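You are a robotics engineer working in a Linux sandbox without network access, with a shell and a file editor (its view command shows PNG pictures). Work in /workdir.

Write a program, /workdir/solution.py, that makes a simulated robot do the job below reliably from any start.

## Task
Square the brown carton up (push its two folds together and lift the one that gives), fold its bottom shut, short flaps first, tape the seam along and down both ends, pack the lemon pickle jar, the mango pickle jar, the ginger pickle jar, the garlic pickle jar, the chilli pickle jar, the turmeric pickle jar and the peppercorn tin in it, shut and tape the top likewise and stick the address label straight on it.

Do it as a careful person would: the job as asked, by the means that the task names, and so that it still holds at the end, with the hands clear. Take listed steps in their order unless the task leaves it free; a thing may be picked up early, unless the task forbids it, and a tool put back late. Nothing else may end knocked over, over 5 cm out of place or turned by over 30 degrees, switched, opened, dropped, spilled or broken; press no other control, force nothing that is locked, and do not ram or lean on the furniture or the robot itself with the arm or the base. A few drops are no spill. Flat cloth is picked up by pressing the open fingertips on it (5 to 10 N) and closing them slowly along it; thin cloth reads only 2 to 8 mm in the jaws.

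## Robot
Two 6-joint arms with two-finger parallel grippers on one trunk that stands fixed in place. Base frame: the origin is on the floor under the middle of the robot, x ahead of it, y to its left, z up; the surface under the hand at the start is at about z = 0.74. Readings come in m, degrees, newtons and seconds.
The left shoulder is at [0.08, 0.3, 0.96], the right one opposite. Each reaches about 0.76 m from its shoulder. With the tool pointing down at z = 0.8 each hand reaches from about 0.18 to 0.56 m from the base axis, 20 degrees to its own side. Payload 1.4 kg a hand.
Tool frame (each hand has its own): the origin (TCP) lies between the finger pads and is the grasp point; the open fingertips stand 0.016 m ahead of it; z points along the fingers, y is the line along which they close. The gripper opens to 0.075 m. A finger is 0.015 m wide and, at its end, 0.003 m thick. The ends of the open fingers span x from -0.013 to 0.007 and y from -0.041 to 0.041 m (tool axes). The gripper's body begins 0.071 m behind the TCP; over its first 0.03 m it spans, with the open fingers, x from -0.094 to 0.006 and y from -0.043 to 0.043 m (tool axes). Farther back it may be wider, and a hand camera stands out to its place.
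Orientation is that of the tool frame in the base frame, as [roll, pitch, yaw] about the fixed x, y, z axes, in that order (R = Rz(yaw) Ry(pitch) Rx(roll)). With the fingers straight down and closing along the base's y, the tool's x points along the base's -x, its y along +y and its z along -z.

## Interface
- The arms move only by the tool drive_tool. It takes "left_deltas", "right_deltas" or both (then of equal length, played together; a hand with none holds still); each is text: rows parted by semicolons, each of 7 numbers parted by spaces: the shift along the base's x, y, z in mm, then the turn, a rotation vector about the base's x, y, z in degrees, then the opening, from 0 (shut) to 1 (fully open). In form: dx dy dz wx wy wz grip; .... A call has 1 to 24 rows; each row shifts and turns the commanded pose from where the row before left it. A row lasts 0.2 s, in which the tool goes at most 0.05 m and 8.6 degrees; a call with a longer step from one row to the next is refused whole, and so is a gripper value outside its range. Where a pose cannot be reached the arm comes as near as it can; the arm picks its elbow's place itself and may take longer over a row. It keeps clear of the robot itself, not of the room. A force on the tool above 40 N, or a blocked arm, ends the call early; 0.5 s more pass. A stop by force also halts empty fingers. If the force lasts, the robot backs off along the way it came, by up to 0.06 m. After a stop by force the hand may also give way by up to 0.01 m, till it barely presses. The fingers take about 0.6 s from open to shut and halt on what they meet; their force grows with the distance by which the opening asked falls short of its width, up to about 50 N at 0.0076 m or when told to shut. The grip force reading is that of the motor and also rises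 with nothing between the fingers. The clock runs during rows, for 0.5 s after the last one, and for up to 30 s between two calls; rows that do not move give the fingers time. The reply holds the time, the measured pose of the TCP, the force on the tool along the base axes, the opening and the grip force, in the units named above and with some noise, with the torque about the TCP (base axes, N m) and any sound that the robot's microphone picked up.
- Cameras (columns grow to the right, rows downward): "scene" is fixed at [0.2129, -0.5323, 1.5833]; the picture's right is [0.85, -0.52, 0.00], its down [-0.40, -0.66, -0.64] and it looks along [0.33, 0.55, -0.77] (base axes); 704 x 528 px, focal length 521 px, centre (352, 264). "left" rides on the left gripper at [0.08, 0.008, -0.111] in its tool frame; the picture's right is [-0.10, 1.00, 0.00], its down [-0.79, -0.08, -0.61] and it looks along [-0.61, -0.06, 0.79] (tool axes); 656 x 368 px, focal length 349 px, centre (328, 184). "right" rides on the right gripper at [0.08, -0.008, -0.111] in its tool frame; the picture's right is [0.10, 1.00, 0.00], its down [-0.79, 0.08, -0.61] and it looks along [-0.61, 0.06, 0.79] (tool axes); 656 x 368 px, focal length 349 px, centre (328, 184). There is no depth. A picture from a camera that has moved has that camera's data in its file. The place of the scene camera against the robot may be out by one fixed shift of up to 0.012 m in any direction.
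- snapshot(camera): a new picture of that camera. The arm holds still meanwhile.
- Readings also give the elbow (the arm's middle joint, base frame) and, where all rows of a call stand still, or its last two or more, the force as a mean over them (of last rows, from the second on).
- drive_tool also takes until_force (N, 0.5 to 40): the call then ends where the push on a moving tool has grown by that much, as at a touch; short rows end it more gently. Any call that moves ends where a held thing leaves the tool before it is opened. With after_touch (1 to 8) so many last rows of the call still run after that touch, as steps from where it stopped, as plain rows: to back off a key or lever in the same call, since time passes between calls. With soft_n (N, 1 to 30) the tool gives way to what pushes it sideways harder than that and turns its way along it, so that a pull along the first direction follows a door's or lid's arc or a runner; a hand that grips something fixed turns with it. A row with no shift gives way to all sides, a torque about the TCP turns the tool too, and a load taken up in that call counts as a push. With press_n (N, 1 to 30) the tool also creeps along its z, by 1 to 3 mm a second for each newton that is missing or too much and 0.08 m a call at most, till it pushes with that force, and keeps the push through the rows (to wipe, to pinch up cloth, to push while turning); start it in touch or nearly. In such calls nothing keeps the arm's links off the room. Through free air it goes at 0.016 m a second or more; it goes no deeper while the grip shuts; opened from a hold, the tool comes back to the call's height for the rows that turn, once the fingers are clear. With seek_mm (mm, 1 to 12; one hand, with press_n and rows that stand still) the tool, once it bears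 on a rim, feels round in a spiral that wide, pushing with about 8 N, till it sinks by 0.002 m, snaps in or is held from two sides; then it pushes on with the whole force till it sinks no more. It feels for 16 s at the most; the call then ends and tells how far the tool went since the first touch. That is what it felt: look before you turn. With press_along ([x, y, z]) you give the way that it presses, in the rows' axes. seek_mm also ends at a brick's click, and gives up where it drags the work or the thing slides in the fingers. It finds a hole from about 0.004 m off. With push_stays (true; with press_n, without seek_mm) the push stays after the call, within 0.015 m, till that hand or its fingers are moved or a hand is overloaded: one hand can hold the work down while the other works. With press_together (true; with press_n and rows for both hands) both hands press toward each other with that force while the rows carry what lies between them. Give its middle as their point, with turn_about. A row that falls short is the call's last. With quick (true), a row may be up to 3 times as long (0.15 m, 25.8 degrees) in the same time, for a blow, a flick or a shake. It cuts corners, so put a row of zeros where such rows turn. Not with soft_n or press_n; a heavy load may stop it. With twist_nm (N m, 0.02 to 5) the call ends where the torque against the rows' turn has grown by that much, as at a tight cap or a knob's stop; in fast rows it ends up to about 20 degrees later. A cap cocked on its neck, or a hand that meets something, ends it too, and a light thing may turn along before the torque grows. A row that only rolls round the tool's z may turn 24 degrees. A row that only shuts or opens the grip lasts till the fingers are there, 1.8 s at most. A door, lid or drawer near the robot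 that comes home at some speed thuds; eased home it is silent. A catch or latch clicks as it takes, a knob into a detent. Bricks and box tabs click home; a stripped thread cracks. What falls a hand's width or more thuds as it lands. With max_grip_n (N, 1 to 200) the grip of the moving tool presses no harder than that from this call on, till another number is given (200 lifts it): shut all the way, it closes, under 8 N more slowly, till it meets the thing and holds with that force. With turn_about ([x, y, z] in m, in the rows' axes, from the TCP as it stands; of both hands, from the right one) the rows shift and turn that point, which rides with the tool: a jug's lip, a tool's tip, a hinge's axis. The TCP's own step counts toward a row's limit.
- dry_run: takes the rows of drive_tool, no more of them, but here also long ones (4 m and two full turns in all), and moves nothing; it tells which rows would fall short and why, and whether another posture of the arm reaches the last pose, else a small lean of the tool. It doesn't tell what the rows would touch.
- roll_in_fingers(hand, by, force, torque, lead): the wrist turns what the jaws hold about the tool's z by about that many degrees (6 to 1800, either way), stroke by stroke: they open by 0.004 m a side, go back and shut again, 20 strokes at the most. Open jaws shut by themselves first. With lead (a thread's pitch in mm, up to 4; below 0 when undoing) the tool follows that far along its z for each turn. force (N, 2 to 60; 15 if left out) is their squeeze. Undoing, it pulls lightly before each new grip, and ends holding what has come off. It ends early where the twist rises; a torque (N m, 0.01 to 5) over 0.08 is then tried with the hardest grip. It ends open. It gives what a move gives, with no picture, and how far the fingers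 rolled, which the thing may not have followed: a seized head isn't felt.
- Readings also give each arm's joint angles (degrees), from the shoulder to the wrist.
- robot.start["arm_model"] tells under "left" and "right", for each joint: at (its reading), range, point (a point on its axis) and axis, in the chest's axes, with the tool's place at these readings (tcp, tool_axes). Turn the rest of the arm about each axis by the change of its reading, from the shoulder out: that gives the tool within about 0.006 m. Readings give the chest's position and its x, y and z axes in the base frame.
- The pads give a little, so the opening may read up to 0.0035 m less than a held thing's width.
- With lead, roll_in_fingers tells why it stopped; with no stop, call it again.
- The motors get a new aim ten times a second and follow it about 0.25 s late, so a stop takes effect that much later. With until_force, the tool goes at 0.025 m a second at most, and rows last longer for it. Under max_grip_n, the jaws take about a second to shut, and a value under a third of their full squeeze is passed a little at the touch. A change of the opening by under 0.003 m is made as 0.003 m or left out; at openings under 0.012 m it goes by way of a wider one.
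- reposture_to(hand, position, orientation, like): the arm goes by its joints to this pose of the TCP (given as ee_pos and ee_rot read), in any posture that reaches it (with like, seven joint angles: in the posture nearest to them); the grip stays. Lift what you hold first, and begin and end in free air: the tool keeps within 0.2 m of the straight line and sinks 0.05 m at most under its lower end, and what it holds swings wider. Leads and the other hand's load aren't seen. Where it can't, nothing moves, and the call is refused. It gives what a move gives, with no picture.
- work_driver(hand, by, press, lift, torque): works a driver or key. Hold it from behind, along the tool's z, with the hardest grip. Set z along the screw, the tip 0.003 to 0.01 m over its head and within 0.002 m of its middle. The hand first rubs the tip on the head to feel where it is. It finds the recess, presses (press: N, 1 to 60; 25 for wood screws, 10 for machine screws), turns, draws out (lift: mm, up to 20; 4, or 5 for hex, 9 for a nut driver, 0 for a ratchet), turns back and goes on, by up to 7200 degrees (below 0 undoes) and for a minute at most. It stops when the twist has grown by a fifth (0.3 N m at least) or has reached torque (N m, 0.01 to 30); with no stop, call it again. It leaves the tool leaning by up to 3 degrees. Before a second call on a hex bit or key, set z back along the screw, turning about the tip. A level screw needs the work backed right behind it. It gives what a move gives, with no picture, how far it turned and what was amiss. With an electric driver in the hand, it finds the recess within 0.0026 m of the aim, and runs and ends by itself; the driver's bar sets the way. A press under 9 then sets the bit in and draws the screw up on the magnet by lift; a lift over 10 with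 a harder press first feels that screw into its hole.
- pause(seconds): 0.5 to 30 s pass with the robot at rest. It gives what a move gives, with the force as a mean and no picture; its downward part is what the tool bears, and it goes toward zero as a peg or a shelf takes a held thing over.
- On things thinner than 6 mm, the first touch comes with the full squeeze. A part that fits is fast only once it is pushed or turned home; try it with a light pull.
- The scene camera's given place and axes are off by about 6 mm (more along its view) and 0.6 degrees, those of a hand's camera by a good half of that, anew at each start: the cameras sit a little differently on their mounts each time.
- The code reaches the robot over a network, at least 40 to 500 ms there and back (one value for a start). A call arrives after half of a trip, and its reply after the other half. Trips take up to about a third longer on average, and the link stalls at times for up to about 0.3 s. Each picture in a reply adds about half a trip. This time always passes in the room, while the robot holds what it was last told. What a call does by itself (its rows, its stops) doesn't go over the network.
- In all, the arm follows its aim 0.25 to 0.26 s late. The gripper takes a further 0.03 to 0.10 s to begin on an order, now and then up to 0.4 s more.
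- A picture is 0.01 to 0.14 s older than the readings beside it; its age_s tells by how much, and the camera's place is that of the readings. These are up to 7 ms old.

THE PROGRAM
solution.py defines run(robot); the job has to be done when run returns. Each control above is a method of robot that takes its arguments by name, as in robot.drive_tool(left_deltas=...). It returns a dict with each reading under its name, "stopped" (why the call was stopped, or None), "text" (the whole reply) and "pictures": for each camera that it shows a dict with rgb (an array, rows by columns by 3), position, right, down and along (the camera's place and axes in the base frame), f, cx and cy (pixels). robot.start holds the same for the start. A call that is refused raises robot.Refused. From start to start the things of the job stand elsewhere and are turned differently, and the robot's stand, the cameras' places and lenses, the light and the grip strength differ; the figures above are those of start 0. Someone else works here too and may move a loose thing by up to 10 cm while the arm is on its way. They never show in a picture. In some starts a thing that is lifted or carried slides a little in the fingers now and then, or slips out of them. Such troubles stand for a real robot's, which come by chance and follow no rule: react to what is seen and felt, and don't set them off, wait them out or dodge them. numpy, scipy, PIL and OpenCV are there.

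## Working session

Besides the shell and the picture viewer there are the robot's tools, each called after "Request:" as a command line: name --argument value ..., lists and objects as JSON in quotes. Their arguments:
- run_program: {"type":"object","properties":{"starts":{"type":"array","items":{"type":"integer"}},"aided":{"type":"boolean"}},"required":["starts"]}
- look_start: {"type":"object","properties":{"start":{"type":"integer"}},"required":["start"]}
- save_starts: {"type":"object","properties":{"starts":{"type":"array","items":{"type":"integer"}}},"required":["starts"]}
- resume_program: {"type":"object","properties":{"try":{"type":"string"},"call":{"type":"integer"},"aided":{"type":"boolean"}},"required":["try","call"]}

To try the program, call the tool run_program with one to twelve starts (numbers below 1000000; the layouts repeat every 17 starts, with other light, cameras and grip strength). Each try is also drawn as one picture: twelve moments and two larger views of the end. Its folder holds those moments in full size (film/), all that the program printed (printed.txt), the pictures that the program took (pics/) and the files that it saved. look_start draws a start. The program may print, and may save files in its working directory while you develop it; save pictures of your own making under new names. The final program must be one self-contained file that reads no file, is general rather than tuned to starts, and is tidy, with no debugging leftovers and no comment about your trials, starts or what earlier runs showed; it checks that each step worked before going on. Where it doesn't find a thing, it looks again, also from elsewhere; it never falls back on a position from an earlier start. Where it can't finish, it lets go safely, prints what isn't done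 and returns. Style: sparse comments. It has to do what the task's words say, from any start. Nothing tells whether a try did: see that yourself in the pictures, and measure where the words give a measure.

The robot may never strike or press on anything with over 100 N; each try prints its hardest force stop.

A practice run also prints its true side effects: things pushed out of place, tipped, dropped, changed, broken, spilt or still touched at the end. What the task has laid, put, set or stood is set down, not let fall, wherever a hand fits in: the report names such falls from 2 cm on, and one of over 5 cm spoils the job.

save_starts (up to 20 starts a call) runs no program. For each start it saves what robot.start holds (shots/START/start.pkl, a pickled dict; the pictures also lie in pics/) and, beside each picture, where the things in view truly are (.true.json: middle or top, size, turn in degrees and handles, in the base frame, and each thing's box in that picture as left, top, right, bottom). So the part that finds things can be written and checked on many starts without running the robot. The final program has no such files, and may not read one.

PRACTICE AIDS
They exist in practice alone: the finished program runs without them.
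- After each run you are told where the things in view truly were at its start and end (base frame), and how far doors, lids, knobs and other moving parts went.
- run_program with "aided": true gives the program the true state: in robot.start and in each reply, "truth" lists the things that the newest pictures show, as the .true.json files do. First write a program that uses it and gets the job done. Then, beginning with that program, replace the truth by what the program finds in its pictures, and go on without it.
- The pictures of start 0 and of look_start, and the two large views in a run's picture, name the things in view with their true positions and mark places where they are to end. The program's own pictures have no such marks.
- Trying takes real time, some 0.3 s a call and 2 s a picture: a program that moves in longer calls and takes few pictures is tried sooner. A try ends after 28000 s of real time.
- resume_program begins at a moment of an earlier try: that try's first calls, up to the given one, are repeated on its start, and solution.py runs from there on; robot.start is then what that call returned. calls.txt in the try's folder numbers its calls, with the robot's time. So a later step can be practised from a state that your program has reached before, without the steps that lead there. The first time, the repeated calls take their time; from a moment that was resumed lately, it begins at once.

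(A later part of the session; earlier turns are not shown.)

Request:
resume_program --try "087_start16" --call 130 --aided true

```text
start 16: the program ran to its end; ended at 212 s after 42 calls; force stops 0; side effects: none; picture: runs/090_start16/film.png
truly, at the start (base frame, m): brown carton middle [0.485, 0.03, 0.742], turned -90.0 degrees; lemon pickle jar middle [0.614, 0.384, 0.775], turned -97.0 degrees; brown carton inside top [0.443, 0.03, 0.823], turned -90.0 degrees; mango pickle jar middle [0.659, 0.267, 0.775], turned -32.0 degrees; ginger pickle jar middle [0.664, 0.148, 0.775], turned 95.0 degrees; garlic pickle jar middle [0.4, 0.392, 0.775], turned -12.0 degrees; chilli pickle jar middle [0.47, 0.221, 0.775], turned 180.0 degrees; turmeric pickle jar middle [0.373, 0.186, 0.775], turned 87.0 degrees; peppercorn tin middle [0.652, -0.042, 0.766], turned -121.0 degrees; address label middle [0.7, -0.31, 0.815], turned -90.0 degrees; brown carton front bottom flap middle [0.396, 0.03, 0.742], turned to 0.0 degrees (shut 90.0, open 0.0); brown carton back bottom flap middle [0.396, -0.13, 0.751], turned to 0.0 degrees (shut 90.0, open 0.0); brown carton left bottom flap middle [0.4, 0.06, 0.748], turned to 0.0 degrees (shut 90.0, open 0.0); brown carton right bottom flap middle [0.4, -0.16, 0.745], turned to -0.0 degrees (shut 90.0, open 0.0); brown carton back wall middle [0.485, -0.13, 0.751], turned to 178.0 degrees (shut 90.0, open 0.0); brown carton left wall middle [0.485, 0.06, 0.748], turned to 2.0 degrees (shut 90.0, open 0.0)
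truly, at the end (base frame, m): brown carton middle [0.443, -0.033, 0.869], turned -65.0 degrees; lemon pickle jar middle [0.614, 0.384, 0.775], turned -97.0 degrees; brown carton inside top [0.517, 0.001, 0.911], turned -65.0 degrees; mango pickle jar middle [0.659, 0.267, 0.775], turned -32.0 degrees; ginger pickle jar middle [0.664, 0.148, 0.775], turned 95.0 degrees; garlic pickle jar middle [0.4, 0.392, 0.775], turned -12.0 degrees; chilli pickle jar middle [0.475, 0.418, 0.775], turned 176.0 degrees; turmeric pickle jar middle [0.435, 0.299, 0.775], turned 106.0 degrees; peppercorn tin middle [0.509, 0.355, 0.766], turned -67.0 degrees; address label middle [0.7, -0.31, 0.815], turned -90.0 degrees; red tape gun middle [0.453, -0.365, 0.769], turned 57.0 degrees; brown carton left wall middle [0.471, 0.1, 0.869], turned to 88.2 degrees (shut 90.0, open 0.0); brown carton left bottom flap middle [0.487, 0.063, 0.913], turned to 90.9 degrees (shut 90.0, open 0.0); brown carton front bottom flap middle [0.443, -0.033, 0.958], turned to 0.9 degrees (shut 90.0, open 0.0); lemon half middle [0.485, -0.585, 0.757], turned -90.0 degrees; lemon coaster middle [0.485, -0.585, 0.743], turned -90.0 degrees
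truly, parts that move: brown carton front bottom flap turns from 90 (shut) to 0 (open) degrees: 0 at the start, -0.7 to 7.9 on the way, 0.9 at the end; brown carton back bottom flap turns from 90 (shut) to 0 (open) degrees: 0 at the start, -0.7 to 60.5 on the way, 43.8 at the end; brown carton left bottom flap turns from 90 (shut) to 0 (open) degrees: 0 at the start, 0 to 122.7 on the way, 90.9 at the end; brown carton right bottom flap turns from 90 (shut) to 0 (open) degrees: -0 at the start, -0 to 91.7 on the way, 91 at the end; brown carton back wall turns from 90 (shut) to 0 (open) degrees: 178 at the start, 89.6 to 178 on the way, 92.4 at the end; brown carton left wall turns from 90 (shut) to 0 (open) degrees: 2 at the start, 2 to 90.4 on the way, 88.2 at the end; brown carton right wall turns from 90 (shut) to 0 (open) degrees: 90.4 at the start, 87.6 to 90.4 on the way, 88.2 at the end; brown carton front top flap turns from 90 (shut) to 0 (open) degrees: 1.3 at the start, -1.4 to 7.2 on the way, 0.7 at the end
ABORTED
```

```bash
cd /workdir; cat solution.py; wc -l dev/*.py; cat runs/090_start16/notes.txt | tail -30
```

```text
import sys; sys.path.insert(0,'/workdir/dev')
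from devtools import *
TRACE.append(5)
def run(robot): play(robot,99,5,'087_start16')
   87 dev/box.py
  133 dev/devtools.py
  254 dev/eyes.py
   41 dev/gun.py
   35 dev/jars.py
  663 dev/job.py
  214 dev/kin.py
    7 dev/layouts.py
  155 dev/motion.py
  140 dev/shape.py
  196 dev/sight.py
   25 dev/viz.py
 1950 total
== 5 fold the long bottom flaps: call 130 t 178
#134 push -7.5363 0.0581 0.0 [0. 0. 0.]
#136 push 9.2533 0.0701 0.8674 [0.001 0.001 0.   ]
#138 push 15.5479 0.0661 0.7885 [-0. -0.  0.]
#140 push 25.3524 0.0634 1.759 [-0. -0.  0.]
#142 push 53.4851 0.077 2.3785 [0.004 0.003 0.   ]
#144 push 98.1709 0.0919 1.1653 [0.013 0.01  0.   ]
#154 push -6.902 0.0668 0.0 [0.002 0.001 0.   ]
#156 push 37.0286 0.1037 0.5008 [-0.028 -0.021  0.   ]
#158 push 55.6151 0.0537 -2.2923 [-0.024 -0.018  0.   ]
#169 carton bottom up [518, -2] [115.  90.  90.  -2.  26.] share 0.94
!! #169 the flaps do not stay folded [334, 324]
```

```bash
cd /workdir; cat dev/job.py
```

```text
from eyes import *


class Goods(Eyes):
    """Moving the jars and the tin."""

    def way_to(self, hand, name, lean, top=None, avoid=()):
        others = [other for key, other in self.jars.items() if key != name] + list(avoid)
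        return jar_grip(hand, self.jars[name] if top is None else top, lean, -0.005 if name == TIN and not lean else 0.003, others, self.furniture())

    def take(self, hand, name, lean):
        """Lifts one of the goods and returns the tool's height over its foot, or None if it has to be tried anew."""
        top, path = self.jars[name], self.way_to(hand, name, lean)[1]
        self.travel({hand: path[0]}, grip={hand: 1}, rest=1)
        view = self.look(hand)
        seen = lid_near(view, name, top)
        self.report('lid', name, seen, top, lean)
        if name not in self.note_lids(view) and seen is None and name not in self.note_lids(self.look('scene')):
            self.find_jar(name)
            self.travel({hand: path[0]}, grip={hand: 1})
        shift = (self.jars[name] if seen is None else seen) - top
        if np.linalg.norm(shift) > 0.018 or self.way_to(hand, name, lean)[0] < 0.3:
            return None
        bias = shift + self.settle(hand, path[1].shifted(shift), 1)
        self.go({hand: path[2].shifted(bias)}, speed=0.08)
        self.jaws(hand, 0, 30)
        height = self.pose[hand].p[2] - TABLE
        self.undo = lambda: self.put(hand, name, path, top, height)
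        try:
            self.go({hand: [loaded(hand, path[2].shifted(bias + up * Z), 2 * Z) for up in (0.01, 0.09)]}, speed=0.07, rest=1)
        except Trouble:
            if self.width[hand] > 0.035:
                raise
        if self.width[hand] < 0.035:
            self.undo = None
            self.jaws(hand, 1)
            return None
        del self.jars[name]
        self.held[hand] = moved(Pose(r=path[2].r.T), np.array([[0, 0, -0.015, 0.027], [0, 0, 0.025 - height, 0.03]]))
        return height

    def put(self, hand, name, path, top, height):
        low = Pose(top * vec(1, 1, 0) + (TABLE + height) * Z, path[2].r)
        self.travel({hand: low.shifted(0.1 * Z)})
        bias = self.settle(hand, low.shifted(0.02 * Z), 1, 0.15)
        self.go({hand: low.shifted(bias - 0.003 * Z)}, speed=0.05, rest=1)
        self.jaws(hand, 1)
        self.jars[name], self.undo, self.held = top, None, {}
        self.go({hand: [path[1], path[0]]}, speed=0.15)

    def free_places(self, hand, name, avoid):
        """Where a hand may set one of the goods down, the handiest for the left hand first."""
        spots = plane(0.315, 0.63, -0.1, 0.445, TOPS[name], 0.02).reshape(-1, 3)
        others = np.array([top for key, top in self.jars.items() if key != name] + list(avoid) + [self.jars[name]])
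        room = np.linalg.norm((spots[:, None] - others)[..., :2], axis=2).min(1)
        blocks = self.furniture() + (self.reserved if hand == L else [])
        clear = clearance(spots[:, None] * vec(1, 1, 0) + (TABLE + 0.01) * Z, np.zeros(1), blocks) > 0.04
        reach = np.linalg.norm((spots - foot(L))[:, :2], axis=1)
        cost = 3 * np.maximum(reach - 0.46, 0) + np.maximum(0.085 - room, 0) + 0.2 * np.abs(spots[:, 1] - 0.4) - 0.2 * reach
        good = clear & (room > 0.066) & (reach < 0.62)
        return spots[good][np.argsort(cost[good])]

    def relocate(self, name, then=None, avoid=(), hands=(L, R)):
        """Moves one of the goods to a free place, where it can `then` be taken at that lean; False if there is no way."""
        for hand, lean in itertools.product(hands, LEANS):
            if self.way_to(hand, name, lean)[0] > 0.45:
                for top in self.free_places(hand, name, avoid)[:60]:
                    merit, path = self.way_to(hand, name, lean, top)
                    if merit > 0.55 and (then is None or self.way_to(L, name, then, top)[0] > 0.6):
                        self.travel({OTHER[hand]: WATCH[OTHER[hand]]})
                        height = self.take(hand, name, lean)
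                        if height:
                            self.put(hand, name, path, top, height)
                        return True
        return False

    def make_way(self, name):
        """Moves the neighbour that most hinders the left hand on its way to one of the goods."""
        top = self.jars[name]
        lane = [top + d * unit((foot(L) - top) * vec(1, 1, 0)) for d in (0.03, 0.07, 0.11, 0.15)]
        for other in sorted(set(self.jars) - {name}, key=lambda other: np.linalg.norm(self.jars[other] - lane[1])):
            if self.relocate(other, avoid=lane, hands=[L]):
                return
        raise Trouble('there is no room to take the %s' % name)

    def tidy(self, *zones):
        """Moves the goods out of these blocks, and from where the carton is to be worked on."""
        self.reserved = [beyond(0.11 * Y, -Y), (level(*PACKING[:2], TABLE, PACKING[2]), vec(0.13, 0.1, 1)), *zones]
        for _ in range(20):
            names = [name for name, top in self.jars.items() if clearance(top[None], np.zeros(1), self.reserved) < 0.033]
            if not names:
                return
            names.sort(key=lambda name: -np.linalg.norm(self.jars[name] - foot(L)))
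            if not any(self.relocate(name, hands=[hand]) for hand in (L, R) for name in names):
                self.make_way(names[-1])
        raise Trouble('the goods stay in the way')

    def fetch(self, name, lean):
        if name not in self.jars:
            self.find_jar(name)
        for _ in range(10):
            if self.way_to(L, name, lean)[0] > 0.45:
                height = self.take(L, name, lean)
                if height:
                    return height
            elif not self.relocate(name, lean):
                self.make_way(name)
        raise Trouble('the %s cannot be taken' % name)

    def stow(self, name, x, y, lean, camera):
        """Sets one of the goods into the carton, passing the flaps nearer to its middle."""
        height, box = self.fetch(name, lean), self.carton.frame

        def over(x, y, z):
            return Pose((box @ vec(x, y, 0)) * vec(1, 1, 0) + (z + height) * Z, down(bearing(box.r @ -camera), lean))

        inward = 0.85 * x, 0.7 * y
        self.travel({L: over(*inward, 0.94)})
        self.go({L: over(*inward, 0.85)}, speed=0.12)
        bias = self.settle(L, over(x, y, 0.832))
        self.go({L: over(x, y, max(FLOOR, 0.814 - height - 0.0003 * lean)).shifted(bias)}, speed=0.06, rest=1)
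        self.report('stow', name, self.pose[L].p[2] - height, x, y)
        if self.width[L] < 0.035 or self.pose[L].p[2] - height > FLOOR + 0.022:
            self.go({L: [over(x, y, 0.832), over(*inward, 0.85), over(*inward, 0.94)]}, speed=0.12)
            raise Trouble('the %s does not reach the floor of the carton' % name)
        self.jaws(L, (self.width[L] + 0.011) / 0.075)
        self.undo, self.held = None, {}
        self.packed.append(name)
        self.go({L: [over(x, y, 0.79).shifted(bias), over(*inward, 0.83), over(*inward, 0.89)]}, speed=0.12)


class Folding(Goods):
    """Squaring, turning and folding the carton."""

    def square(self):
        """The flat carton only gives to a push that meets the free fold right at its crease, 9 mm over the table."""
        pad = vec(-0.003, -0.0375, 0.016)

        def hands(angle, force=0.0, off=0.0, lift=0.0, weight=0.0):
            """The left fingertips stop one fold; a pad of the right hand takes the other fold round its arc."""
            base, a = self.carton.frame, math.radians(angle)
            turn, late, aside = base.r @ rot(Z, -90), np.clip((angle - 80) / 20, 0, 1), np.clip((base @ (HALF_L * X))[0] - 0.35, -0.035, 0)
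            stop = base @ vec(HALF_L + 0.014, aside, lift + level_of[L])
            fold = base @ vec(0.014 - HALF_L - off - 2 * HALF_W * math.cos(a), aside, 2 * HALF_W * math.sin(a) + lift + level_of[R])
            left = eased(L, tip_pose(stop, turn @ rot(X, -35 - 0.08 * min(angle, 80)) @ down()))
            right = eased(R, tip_pose(fold, turn @ rot(Y, -25 * late) @ rot(X, 25 - 22 * late) @ down(), pad), 8, pad)
            push = force * unit(stop - fold)
            return {L: loaded(L, left, -0.8 * push * vec(1, 1, 0) - 3 * Z * (force > 0)), R: loaded(R, right, push - weight * Z)}

        def arc(start, end, force, sides=(L, R), rest=1, **more):
            poses = [hands(angle, force, **more) for angle in np.linspace(start, end, 2 + int(abs(end - start) / 5))[1:]]
            self.go({h: [pose[h] for pose in poses] for h in sides}, speed=0.08, rest=rest)
            self.report('arc', end, np.linalg.norm(self.tip(L) - self.pose[R] @ pad), self.tip(L)[2], (self.pose[R] @ pad)[2])
            return np.linalg.norm(self.tip(L) - self.pose[R] @ pad)

        def buckle(height):
            self.go(hands(0, off=0.032, lift=0.014))
            self.go(hands(0, off=0.032, lift=-0.008), speed=0.022, rest=1)
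            level_of[L], crease = self.tip(L)[2] - TABLE, min(TABLE + 0.005, (self.pose[R] @ pad)[2]) + height
            level_of[R] = crease - TABLE - 0.001
            for _ in range(5):
                self.go(hands(0, off=0.026), speed=0.05)
                self.go(hands(0, 2), speed=0.04, rest=1)
                miss = crease - (self.pose[R] @ pad)[2]
                self.report('miss', miss, crease)
                if abs(miss) < 0.0016:
                    break
                level_of[R] += 0.7 * miss
            level_of[R] -= 0.002
            if arc(0, 0, 8) > 0.365 and min(arc(0, 8, 18), arc(8, 14, 24), arc(14, 25, 18)) > 0.345:
                if 0.328 < arc(25, 45, 12) < 0.358:
                    return True
            self.go({h: self.pose[h] for h in (L, R)}, speed=0.08)
            self.go({R: [self.pose[R].shifted(-0.01 * self.carton.frame.r[:, 0] - (self.pose[R] @ pad - TABLE - 0.025) * Z), hands(0, off=0.032, lift=0.025)[R]]}, speed=0.08)
            return False

        def drag(way):
            """Slides the flat carton away from the tape gun under the right pad."""
            steps = ((0, 0, 0.03, 0), (0, 0, 0.012, 5), (4, way, 0.012, 6), (0, way, 0.04, 0))
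            self.travel({R: hands(0, off=-0.17, lift=0.05)[R]}, grip={R: 1})
            self.go({R: [hands(0, force, -0.17 - gone, lift, weight)[R] for force, gone, lift, weight in steps]}, speed=0.04)
            self.carton = self.carton.moved(self.carton.place + way * heading(self.carton.place[2]))

        heights = [0.0085, 0.007, 0.01, 0.0085]
        for _ in range(8):
            frame, angle, level_of = self.carton.frame, self.carton.angles[0], {L: 0.0, R: 0.0}
            self.tidy((frame, vec(0.225, 0.13, 1)), (frame @ Pose((0.2, -0.035, 0)), vec(0.05, 0.04, 1)))
            balls = hand_balls(hands(angle, off=0.032)[R], 0.075)
            room = clearance(balls[:, :3], balls[:, 3], [gun_block(self.gun)])
            if room < 0.008 and angle < 12:
                drag(0.02 - room)
                continue
            before = self.carton
            self.travel(hands(angle, off=0.032, lift=0.1), grip={L: 0, R: 1}, rest=1)
            if not self.fit_carton([self.look(name) for name in (L, R, 'scene')], [before]):
                self.watch(before.folded(40))
            elif self.carton.near(before.place, 0.015, 5) and angle >= 12:
                self.go(hands(angle, off=0.032))
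                arc(angle, angle, 8)
                break
            elif self.carton.near(before.place, 0.015, 5) and heights and buckle(heights.pop(0)):
                angle = 45
                break
        else:
            raise Trouble('the flat carton does not give')
        for end, force in ((60, 8), (80, 5)):
            if end > angle:
                arc(angle, end, force)
                angle = end
        arc(angle, 102, 3, [R], weight=12)
        self.go({L: [self.aim[L].shifted(self.carton.frame.r @ v) for v in (vec(0.03, 0, 0.12), vec(0.12, 0.03, 0.22))]})
        arc(102, 140, 0, [R], 15, weight=14)
        arc(140, 100, 0, [R], lift=0.008)
        self.go({R: self.aim[R].shifted(self.carton.frame.r @ vec(-0.1, 0, 0.04))})
        self.carton = self.carton.folded(85)
        self.watch(self.carton, self.carton.folded(45))
        if not 72 < self.carton.angles[0] < 108:
            raise Trouble('the carton does not stay square')

    def stand_up(self):
        """The left hand takes the upper near flap and stands the tube on its far end."""
        if self.carton.stance == LYING:
            goal, angle = Carton(BOTTOM_UP, BOTTOM_WORK), math.radians(self.carton.angles[0])
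            tube = self.carton.frame @ level(-2 * HALF_W * math.cos(angle), 0, HALF_W * (2 * math.sin(angle) - 1), -90)
            path = max((tipping(tube, goal.frame, skew) for skew in (48, 40, 56, 64, 72)), key=lambda path: min(ease_of(L, path), 1))
            self.travel({L: path[0]}, grip={L: 0.9})
            self.go({L: path[1]}, speed=0.1, rest=1)
            self.go({L: path[2]}, grip={L: 0}, speed=0.03, rest=2)
            self.report('flap', self.width[L])
            if self.width[L] < 0.0015:
                raise Trouble('the flap is not in the jaws')
            self.guesses.append(goal)
            self.go({L: path[3:-2]}, speed=0.12, turn=25, rest=1)
            self.go({L: path[-2:]}, speed=0.08, turn=25, rest=1)
            self.jaws(L, 0.4)
            self.go({L: [path[-1].shifted(-0.06 * path[-1].r[:, 2]), path[-1].shifted(0.05 * Z - 0.08 * path[-1].r[:, 2])]}, speed=0.12)
            self.carton = goal
            self.watch()
        if self.carton.stance != BOTTOM_UP:
            raise Trouble('the carton has not come to stand')
        self.shift(BOTTOM_WORK)

    def shift(self, place):
        """The left hand slides the open carton by its near short flap, unless it stands well enough."""
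        hold = tip_pose(vec(HALF_L - 0.002, 0, FLAP - 0.04), tool_axes(-Z, Y))
        for _ in range(3):
            if self.carton.near(np.array(place), 0.016, 7):
                return
            box, goal = self.carton.frame, self.carton.moved(place)
            edge = flap_frame(box, X, self.carton.angles[0]) @ vec(0, FLAP, 0)
            self.travel({L: Pose(edge + 0.036 * Z, (box @ hold).r)}, grip={L: 0.8})
            self.go({L: [Pose(edge - 0.005 * Z, (box @ hold).r), (box @ hold).shifted(0.006 * Z)]}, speed=0.1)
            self.jaws(L, 0)
            self.guesses.append(goal)
            self.settle(L, (goal.frame @ hold).shifted((self.pose[L].p - (box @ hold).p) * Z), speed=0.08)
            self.go({L: self.pose[L].shifted(0.005 * Z)}, grip={L: 0.5}, rest=1)
            self.go({L: self.aim[L].shifted(0.06 * Z)})
            self.carton = goal
            self.watch()
        raise Trouble('the carton does not come to its place')

    def on_flap(self, hand, flap, angle, reach=0.066, off=0.004, force=0.0, tip=TIP):
        """The command that sets a fingertip on a flap, given as its wall's normal, a place along it and the tool's axes."""
        out, along, axes = flap
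        frame = flap_frame(self.carton.frame, out, angle)
< truncated lines 266-363 >
...nd(self):
        """A finger pad of each hand pinches the long walls at one upper corner and lifts it till the carton stands on its other end."""
        box, goal = self.carton.frame, self.carton.moved(TURNING).frame
        axes, pads = {L: (112, 60, 270), R: (-84, 60, 90)}, {L: vec(-0.003, 0.0375, 0.016), R: vec(-0.003, -0.0375, 0.016)}
        bias = {h: 0.008 * Z for h in axes}

        def hands(t, x, z, off=0.0, push=12.0):
            at, poses = box.toward(goal, t), {}
            for h, (toward, lean, spin) in axes.items():
                point = at @ vec(x, -SIDE[h] * (HALF_W + off), z)
                pose = eased(h, tip_pose(point, hand_axes(bearing(at.r[:, 0]) + toward, lean, spin), pads[h]), 8, pads[h])
                poses[h] = loaded(h, pose, SIDE[h] * push * at.r[:, 1], point).shifted(bias[h])
            return poses

        self.travel(hands(0, 0.072, -0.034, 0.03, 0), grip={L: 1, R: 1})
        for h in axes:
            miss = box @ vec(0.072, 0, -0.034) - self.pose[h] @ pads[h]
            bias[h] = bias[h] + 0.7 * box.r @ (box.r.T @ miss * vec(1, 0, 1))
        self.go(hands(0, 0.072, -0.034, push=0), speed=0.08)
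        self.go(hands(0, 0.072, -0.034), speed=0.08)
        self.guesses.append(Carton(ON_END, TURNING))
        for step in ((0.2, 0.07, -0.005), (0.6, 0.04, 0.035), (1, 0, 0.072), (1, -0.015, 0.04), (1, -0.022, 0.005)):
            self.go(hands(*step), speed=0.08)
        self.go(hands(1, -0.022, 0.008, 0.03, 0), speed=0.08)
        rim = sum(self.pose[h] @ pads[h] for h in axes) / 2 + (WALL - 0.034) * goal.r[:, 0]
        self.carton = Carton(ON_END, (*rim[:2], TURNING[2]))
        self.go({h: self.aim[h].shifted(-0.03 * self.aim[h].r[:, 2]) for h in axes})
        self.watch(self.carton)

    def set_upright(self):
        """The right hand takes the near long flap of the carton that stands on its end, and turns the opening up."""
        rim, goal = self.carton.frame, Carton(UPRIGHT, TURNING)

        def hold(skew, along):
            return tip_pose(vec(along, HALF_W - 0.002, FLAP - 0.022), tool_axes(rot(Y, -skew) @ -Z, -X))

        def turned(t, lift):
            r = rot(Z, self.carton.place[2] * (1 - t) + 108 * t) @ rot(Y, 90 * (1 - t))
            middle = (rim @ (-Z * WALL / 2)) * (1 - t) + vec(0.45, -0.03, 0) * t
            return Pose((middle - r @ Z * WALL / 2) * vec(1, 1, 0) + Z * (TABLE + HALF_L * math.cos(t * math.pi / 2) + lift), r) @ Pose(WALL * Z)

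        grip = hold(35, -0.035)
        self.travel({R: (rim @ grip).shifted(0.05 * rim.r[:, 2] + 0.012 * Z)}, grip={R: 0.9})
        self.go({R: (rim @ grip).shifted(0.008 * Z)}, speed=0.08)
        self.jaws(R, 0)
        self.report('flap', self.width[R])
        if self.width[R] < 0.0015:
            raise Trouble('the flap is not in the jaws')
        self.guesses += [goal, goal.moved((0.45, -0.03, 108))]
        self.go({R: [turned(t, 0.014) @ grip for t in np.linspace(0, 1, 7)] + [turned(1, 0.003) @ grip]}, speed=0.1, turn=25)
        self.jaws(R, 0.3)
        self.go({R: turned(1, 0.006) @ hold(0, -0.02)})
        self.jaws(R, 0)
        self.go({R: goal.frame.shifted(0.004 * Z) @ hold(0, -0.02)}, speed=0.08, turn=25, rest=1)
        self.jaws(R, 0.5)
        self.go({R: self.aim[R].shifted(0.05 * Z)})
        self.carton = goal
        self.watch()

    def turn_over(self):
        if self.carton.stance == BOTTOM_UP:
            self.stand_on_end()
        if self.carton.stance == ON_END:
            self.set_upright()
        if self.carton.stance != UPRIGHT:
            raise Trouble('the carton has not turned over')

    def pack(self):
        self.tidy()
        self.shift(PACKING)
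        for name, slot in zip(GOODS, SLOTS):
            if name not in self.packed:
                self.stow(name, *slot)
                self.watch()


def tipping(tube, goal, skew):
    """The left tool's poses that come up to the lying tube (x along its axis) and stand it on its far end."""
    hinge = vec(-WALL / 2, 0.03, HALF_W - 0.002)
    flat = Pose(hinge - 0.058 * X, tool_axes(heading(-skew), heading(90 - skew)))
    bent, grip = flat.turned(rot(Y, 22), hinge), flat.turned(rot(Y, 22))
    path = [tube @ grip.shifted(vec(-0.05, -0.05, 0.005)), tube @ grip]
    for t in np.linspace(0, 1, 10):
        a = math.radians(90 * t)
        height = TABLE + (FLAP + WALL / 2) * math.sin(a) + HALF_W * math.cos(a) + (0.012 if t else 0)
        yaw = bearing(tube.r[:, 0]) * (1 - t) + (bearing(goal.r[:, 0]) - 90) * t
        carton = Pose(tube.toward(goal, t).p * vec(1, 1, 0) + height * Z, rot(Z, yaw) @ rot(Y, 90 * t))
        path.append(carton @ bent)
    return path + [carton.shifted(-0.014 * Z) @ pose for pose in (bent, flat)]


def ease_of(hand, poses, blocks=()):
    """How well a hand gets through these poses: 1 or more is with room to spare, 0 just not."""
    balls = np.vstack([hand_balls(pose, 0.04) for pose in poses])
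    return min(min(ik(hand, pose)[1] for pose in poses) / 8, clearance(balls[:, :3], balls[:, 3], [TRUNK, *blocks]) / 0.02)


class Job(Folding):
    """Taping and labelling, and getting out of trouble."""

    undo = gun_home = None

    def take_gun(self, grip):
        for _ in range(3):
            before = self.gun
            self.travel({R: (before @ grip).shifted(0.075 * Z)}, grip={R: 1}, rest=1)
            self.find_gun([self.look(R), self.look('scene')], before)
            if np.linalg.norm(self.gun.p - before.p) < 0.02 and angle_between(self.gun.r, before.r) < 10:
                bias = self.settle(R, (self.gun @ grip).shifted(0.04 * Z), 1) * vec(1, 1, 0)
                self.go({R: (self.gun @ grip).shifted(bias)}, speed=0.1, rest=2)
                self.jaws(R, 0)
                self.report('handle', self.width[R])
                if not 0.017 < self.width[R] < 0.027:
                    raise Trouble('the handle of the tape gun is not in the jaws')
                return
        raise Trouble('the tape gun does not stay in its place')

    def lay_gun(self, gun, grip):
        self.undo = None
        self.go({R: (gun @ grip).shifted(0.03 * Z)}, speed=0.12)
        self.go({R: (gun @ grip).shifted(0.005 * Z)}, speed=0.05, rest=2)
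        self.jaws(R, 0.7)
        self.gun, self.held = gun, {}
        self.go({R: (gun @ grip).shifted(0.08 * Z)})

    def move_gun(self, goal):
        for _ in range(3):
            self.take_gun(TURN_GRIP)
            self.gun_home = self.gun_home or self.gun
            self.go({R: (self.gun @ TURN_GRIP).shifted(0.03 * Z)}, speed=0.12)
            self.lay_gun(goal, TURN_GRIP)
            self.find_gun([self.look(R), self.look('scene')], goal)
            if np.linalg.norm(self.gun.p - goal.p) < 0.025 and angle_between(self.gun.r, goal.r) < 12:
                return
        raise Trouble('the tape gun does not come to lie right')

    def ready_gun(self):
        """Turns the gun on the table till the wrist can take it the way it is held for taping."""
        if ik(R, self.gun @ TAPE_GRIP)[1] < 6:
            x, y, z = (self.gun_home or self.gun).p + vec(0.03, -0.06, 0)
            self.move_gun(level(x, y, z, bearing(vec(x, y, z) - foot(R)) + 80))

    def return_gun(self):
        self.move_gun(self.gun_home)

    def hold_seam(self):
        """The left hand's open fingertips press both long flaps down near their near end."""
        hold = tip_pose(self.carton.frame @ vec(0.075, 0, 0.002), down(self.carton.place[2] + 180, 30))
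        self.travel({L: hold.shifted(0.08 * Z)}, grip={L: 1})
        hold = hold.shifted((self.aim[L].p - self.pose[L].p) * vec(1, 1, 0))
        self.go({L: [hold.shifted(0.035 * Z), loaded(L, hold.shifted(0.015 * Z), -8 * Z), loaded(L, hold, -18 * Z)]}, speed=0.05, rest=2)
        self.go({L: self.aim[L]}, grip={L: 0.6}, rest=2)
        self.report('hold', self.tip(L))
        if self.tip(L)[2] > self.carton.frame.p[2] + 0.018:
            raise Trouble('the long flaps do not go down')

    def roll_tape(self):
        """Rolls up the far end wall, along the seam and down the near one, finding each edge by how the roller gives."""
        box, seam, bias = self.carton.frame, self.carton.place[2], np.zeros(3)

        def roll(x, z, tilt, push=(0, 0, 0), free=(0, 0.4, 0), speed=0.05):
            self.go({R: gun_command(gun_at(box @ (vec(x, 0, z) + bias), seam, tilt), box.r @ vec(*push))}, speed=speed, turn=25)
            at = box.inv() @ (self.pose[R] @ HOLD.inv() @ ROLLER)
            bias[:] = np.clip(bias + free * (vec(x, 0, z) - at), -0.02, 0.02)
            self.report('roll', x, z, at)
            return at

        at = roll(-0.17, -0.04, 3, speed=0.1)
        for x in np.arange(-0.16, -0.08, 0.01):
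            last, at = at, roll(x, -0.05, 3, free=(0, 0.4, 0.4))
            if x - at[0] > 0.012 and at[0] - last[0] < 0.004:
                break
        wall = roll(at[0], -0.035, 3, (5, 0, 0), (0, 0.4, 0.3))[0]
        for z in np.arange(-0.015, 0.04, 0.008):
            at = roll(wall, z, 3, (4 if z < 0 else 3, 0, 0), (0, 0.4, 0.3))
            if at[0] > wall + 0.016:
                break
        else:
            at = roll(wall + 0.03, 0.03, 3)
        bias[2] = 0
        top = roll(max(at[0], wall + 0.028), 0.01, 0, (0, 0, -4))[2] - 0.004
        roll(-0.05, top, -10, (0, 0, -5))
        self.report('view')
        side = tip_pose(box @ vec(0.06, -0.058, 0.004), hand_axes(seam + 120, 64))
        self.go({L: self.pose[L].shifted(0.03 * Z)}, speed=0.15)
        self.go({L: side.shifted(0.03 * Z)}, grip={L: 0})
        self.go({L: loaded(L, side, -18 * Z)}, speed=0.08)
        for x, tilt in ((-0.01, -22), (0.03, -34), (0.065, -44), (0.09, -52)):
            at = roll(x, top, tilt, (0, 0, -5))
        top = at[2]
        for x in max(at[0], 0.085) + np.arange(0.008, 0.085, 0.008):
            at = roll(x, top, -55, (2, 0, -5))
            if at[2] < top - 0.008:
                break
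        for k in range(5):
            at = roll(at[0] + 0.004 * k + 0.002, top - 0.028, -57, (0, 0, -1))
            if at[2] < top - 0.02:
                break
        wall = roll(at[0] - 0.012, top - 0.026, -58, (-5, 0, 0))[0]
        roll(wall, top - 0.026, -58, (-6, 0, 0))
        roll(wall, top - 0.068, -58, (-6, 0, -2))
        roll(wall, top - 0.068, -34, (-5, 0, 0))
        roll(wall + 0.028, top - 0.063, -35)
        self.go({L: self.pose[L].shifted(vec(0, 0.08, 0.05))})
        roll(wall + 0.028, 0.06, -25, speed=0.1)
        roll(0, 0.08, -25, speed=0.15)

    def tape(self):
        self.ready_gun()
        self.take_gun(TAPE_GRIP)
        rest, self.gun, self.held[R] = self.gun, None, moved(HOLD.inv(), GUN_BALLS)
        above = (rest @ TAPE_GRIP).shifted(0.16 * Z)

        def put_back():
            self.travel({R: above})
            self.lay_gun(rest, TAPE_GRIP)

        self.undo = put_back
        self.go({R: above}, speed=0.1)
        self.travel({R: gun_command(gun_at(self.carton.frame @ vec(-0.18, 0, -0.01), self.carton.place[2], 3))}, rest=1)
        self.report('gun up')
        self.hold_seam()
        self.heard = ''
        self.roll_tape()
        self.carton = self.carton.folded(90, 90, 90, 90)
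        self.guesses.append(self.carton)
        put_back()
        self.watch()
        if 'snap' not in self.heard or min(self.carton.angles[2:]) < 75:
            raise Trouble('the tape does not hold the seam')

    def stick_label(self):
        def axes(toward, dip):
            return hand_axes(toward, 90 - dip, -90)

        box, seam = self.carton.frame, self.carton.place[2]
        self.travel({R: viewing(R, self.label.p + vec(-0.22, -0.04, 0.26), self.label.p, -X)}, grip={R: 0}, rest=1)
        self.find_label([self.look(R), self.look('scene')])
        way = self.label.r[:, 0]
        grip = tip_pose(self.label @ (-0.039 * X), axes(bearing(way), 28))
        self.travel({R: grip.shifted(-0.05 * way + 0.02 * Z)}, grip={R: 0.5})
        grip = grip.shifted(self.settle(R, grip.shifted(-0.04 * way)))
        self.go({R: grip}, speed=0.05, rest=1)
        self.jaws(R, 0)
        self.go({R: grip.shifted(-0.13 * way + 0.045 * Z)}, speed=0.05)
        self.go({R: self.aim[R].shifted(0.06 * Z)})
        self.report('label up')
        self.held[R] = np.array([[0, y, z, 0.04] for y in (-0.01, 0.01) for z in (0.04, 0.09)])

        def over(x, z):
            return tip_pose(box @ vec(x, 0.034, z), axes(seam + 180, 20))

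        self.travel({R: over(0.05, 0.09)})
        bias = self.settle(R, over(0.038, 0.075))
        self.go({R: [over(x, z).shifted(bias) for x, z in ((0.038, 0.055), (0.046, 0.04), (0.052, 0.025), (0.056, 0.008))]}, speed=0.04)
        self.go({R: over(0.056, 0.014).shifted(bias)}, grip={R: 0.2}, speed=0.03, rest=3)
        self.held = {}
        self.go({R: [over(0.125, 0.014).shifted(bias), over(0.125, 0.08)]}, speed=0.05)
        self.report('label down')

    def smooth_label(self):
        box, seam = self.carton.frame, self.carton.place[2]
        for y in (0.034, 0.012, 0.056):
            stroke = [eased(R, tip_pose(box @ vec(x, y, 0.001), down(seam - 90, 30))) for x in (-0.045, 0, 0.048)]
            self.travel({R: stroke[0].shifted(0.03 * Z)}, grip={R: 0})
            self.go({R: [stroke[0]] + [loaded(R, pose, -6 * Z) for pose in stroke] + [stroke[-1].shifted(0.03 * Z)]}, speed=0.06)
        self.watch()

    def recover(self):
        """Sets down what is held, lets go and draws both hands clear."""
        held = [h for h in (L, R) if self.undo and self.width[h] > 0.015 and not self.grip[h]]
        for h in (L, R):
            self.go({h: self.pose[h]}, grip={} if h in held else {h: max(0.4, min(1, self.width[h] / 0.075 + 0.15))})
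        self.go({h: self.aim[h].shifted(max(0.0, min(0.08, 1.05 - self.aim[h].p[2])) * Z - 0.03 * self.aim[h].r[:, 2]) for h in (L, R)}, speed=0.1)
        for h in (L, R):
            self.place(h, self.aim[h])
        if held:
            self.undo()
        self.undo, self.held = None, {}
        if self.guesses:
            self.watch()

    def attempt(self, step):
        for _ in range(3):
            try:
                step(self)
                return True
            except (Trouble, self.robot.Refused) as trouble:
                print('Trouble:', trouble)
            try:
                self.recover()
            except (Trouble, self.robot.Refused) as trouble:
                print('Trouble:', trouble)
        return False


STEPS = [('look the table over', Job.survey), ('square the carton up', Job.square), ('stand it bottom up', Job.stand_up),
         ('lay the tape gun ready', Job.ready_gun), ('fold the short bottom flaps', Job.fold_short), ('fold the long bottom flaps', Job.fold_long),
         ('tape the bottom', Job.tape), ('turn the carton over', Job.turn_over), ('pack the goods', Job.pack), ('fold the top', Job.fold_top),
         ('tape the top', Job.tape), ('put the tape gun back', Job.return_gun), ('stick the label on', Job.stick_label),
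         ('smooth the label down', Job.smooth_label)]
```

```bash
cd /workdir; sed -n 258,368p dev/job.py
```

```text
            self.carton = goal
            self.watch()
        raise Trouble('the carton does not come to its place')

    def on_flap(self, hand, flap, angle, reach=0.066, off=0.004, force=0.0, tip=TIP):
        """The command that sets a fingertip on a flap, given as its wall's normal, a place along it and the tool's axes."""
        out, along, axes = flap
        frame = flap_frame(self.carton.frame, out, angle)
        pose = eased(hand, tip_pose(frame @ vec(along, reach, off), axes, tip), 12, tip)
        return loaded(hand, pose, -force * unit(frame.r[:, 2] + 0.5 * Z * abs(out[1])))

    def fold_short(self):
        """Bends both short flaps far into the empty carton, so that they stay about level."""
        def at(h, angle, reach, off=0.005):
            axes = down(self.carton.place[2] + 90 + 90 * SIDE[h], np.interp(angle, (60, 110, 163), (30, 26, 13)))
            return self.on_flap(h, (X * SIDE[h], 0, axes), angle, reach, off, np.clip(0.04 * angle, 0, 6))

        start = dict(zip((L, R), np.minimum(self.carton.angles, 0)))
        self.travel({h: at(h, start[h], 0.1, 0.025) for h in (L, R)}, grip={L: 0, R: 0})
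        steps = ((15, 0.066), (40, 0.066), (65, 0.066), (90, 0.06), (110, 0.06), (135, 0.054), (163, 0.05))
        self.go({h: [at(h, start[h], 0.066, 0.022)] + [at(h, *step) for step in steps] for h in (L, R)}, speed=0.1, rest=4)
        self.go({h: [at(h, *step) for step in steps[-2:1:-1]] + [at(h, 50, 0.11)] for h in (L, R)}, speed=0.15)
        self.carton = self.carton.folded(90, 90, *self.carton.angles[2:])
        self.watch(self.carton)
        if min(self.carton.angles[:2]) < 65:
            raise Trouble('a short flap stands up again')

    def push_over(self, hand, flap, crease, wall=None):
        """A fingertip turns a long flap, never far ahead of where it has got to, and creases it; the other may stay the opposite wall."""
        (out, along, axes), box, other, reach = flap, self.carton.frame, OTHER[hand], 0.066

        def felt():
            stay = np.clip((box.inv() @ self.tip(other)) @ out + HALF_W + 0.002, -0.04, 0.04) if wall and touching else 0.0
            _, y, z = flap_frame(box @ Pose(stay * out), out, 0).inv() @ self.tip(hand)
            return math.degrees(math.atan2(-z, y) + math.asin(min(1.0, 0.004 / math.hypot(y, z)))), math.hypot(y, z), box @ Pose(stay * out)

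        def stayed(pose, force, off=0.002):
            return {hand: pose, other: loaded(other, self.on_flap(other, wall, 0, -0.008, off), force * (box.r @ out))} if wall else {hand: pose}

        start, push, touching = min(self.carton.angles[2 if out[1] > 0 else 3], 50), 0.0, False
        self.travel(stayed(self.on_flap(hand, flap, start, reach, 0.022), 0, 0.022), grip={h: 0 for h in stayed(None, 0)}, rest=1)
        bias, (angle, r, frame) = (self.aim[hand].p - self.pose[hand].p) * Z, felt()
        for _ in range(18):
            turn = min(16, 64 - angle)
            point = flap_frame(frame, out, angle + turn / 4) @ vec(along, reach, 0.004 - reach * math.radians(0.75 * turn))
            force = max(0.0, np.interp(angle + turn, (0, 12, 90), (0, 8, 6.5)) + push) * -flap_frame(frame, out, angle + turn / 3).r[:, 2]
            self.go(stayed(loaded(hand, eased(hand, tip_pose(point, axes), 14), force).shifted(bias), 0.5 - force @ box.r @ out), speed=0.1)
            aim, touching = angle + turn, True
            angle, r, frame = felt()
            self.report('push', angle, r, push, frame.p - box.p)
            if angle > 54:
                self.go({hand: [self.on_flap(hand, flap, 72, 0.06, force=9), self.on_flap(hand, flap, 90, 0.056, force=crease)],
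                         **{h: [self.on_flap(h, wall, 0, -0.008, off) for off in (-0.008, 0.002)] for h in [other] if wall}}, speed=0.06, rest=4)
                return
            push = float(np.clip(push + 0.1 * (aim - angle), -4, 6))
            bias = bias + 0.7 * np.clip(reach - r, -0.01, 0.01) * flap_frame(frame, out, angle).r[:, 1]
        raise Trouble('a long flap does not give')

    def let_up(self, flaps):
        """Lets long flaps come up as far as they will; they then still keep the short ones down."""
        self.go({h: [self.on_flap(h, flap, 58, 0.062, force=1), self.on_flap(h, flap, 40, off=0.01), self.on_flap(h, flap, 10, 0.09, 0.01)]
                 for h, flap in flaps.items()}, speed=0.1)

    def check_folds(self):
        self.watch(self.carton)
        if min(self.carton.angles[2:]) < 32 or min(self.carton.angles[:2]) < 25:
            raise Trouble('the flaps do not stay folded')

    def fold_long(self):
        seam = self.carton.place[2]
        flaps = {L: (-Y, 0.0, hand_axes(seam + 150, 55)), R: (Y, 0.0, down(seam - 78, 48))}
        for hand, k in ((L, 3), (R, 2)):
            self.push_over(hand, flaps[hand], 11, flaps[OTHER[hand]])
            self.go({OTHER[hand]: self.on_flap(OTHER[hand], flaps[OTHER[hand]], 0, -0.012, 0.03)})
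            self.let_up({hand: flaps[hand]})
            self.carton = self.carton.folded(*np.where(np.arange(4) == k, 48, self.carton.angles))
        self.check_folds()

    def fold_top(self):
        """The goods keep the short flaps from being creased, so the right jaws hold both down till a long flap lies on them."""
        self.shift(TOP_WORK)
        seam, pad = self.carton.place[2], vec(-0.003, -0.0385, 0.016)
        near, far = (X, -0.012, down(seam + 180, 62)), (-X, -0.04, down(seam - 90, 12))
        first, second = np.minimum(self.carton.angles[:2], 5)
        self.travel({L: self.on_flap(L, near, first, 0.06, 0.03), R: self.on_flap(R, far, second, 0.11, 0.03, tip=pad)}, grip={L: 0, R: 1})
        self.go({L: self.on_flap(L, near, first, 0.06, 0.01), R: self.on_flap(R, far, second, 0.062, 0.02, tip=pad)}, speed=0.1)
        bias = np.zeros(3)
        for a, b in ((20, 12), (45, 30), (75, 50), (101, 70), (101, 78), (101, 80)):
            self.go({L: self.on_flap(L, near, a, 0.06 - 0.0001 * a, force=4), R: self.on_flap(R, far, b, 0.069, force=4, tip=pad).shifted(bias)}, speed=0.08)
            bias += 0.6 * (self.on_flap(R, far, b, 0.069, tip=pad).p - self.pose[R].p) * vec(1, 1, 0)
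        self.go({R: [self.on_flap(R, far, 93, 0.069, force=4, tip=pad).shifted(0.7 * bias),
                     self.on_flap(R, far, 100, 0.069, force=10, tip=pad).shifted(0.5 * bias)]}, speed=0.08, rest=1)
        self.go({L: [self.on_flap(L, near, 80, 0.05, 0.01), self.on_flap(L, near, 60, 0.04, 0.04)]}, speed=0.1)
        self.report('pressed')
        self.carton = self.carton.folded(90, 90, *self.carton.angles[2:])
        self.guesses.append(self.carton)
        flaps = {L: (-Y, 0.045, hand_axes(seam + 135, 60, -20)), R: (Y, 0.03, down(seam - 78, 48))}
        self.push_over(L, flaps[L], 14)
        self.go({R: self.pose[R].shifted(0.1 * Z - 0.02 * self.pose[R].r[:, 2])}, speed=0.12)
        self.carton = self.carton.folded(*self.carton.angles[:3], 90)
        self.push_over(R, flaps[R], 11)
        self.let_up(flaps)
        self.carton = self.carton.folded(85, 85, 48, 48)
        self.check_folds()

    def stand_on_end(self):
        """A finger pad of each hand pinches the long walls at one upper corner and lifts it till the carton stands on its other end."""
        box, goal = self.carton.frame, self.carton.moved(TURNING).frame
        axes, pads = {L: (112, 60, 270), R: (-84, 60, 90)}, {L: vec(-0.003, 0.0375, 0.016), R: vec(-0.003, -0.0375, 0.016)}
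        bias = {h: 0.008 * Z for h in axes}
```

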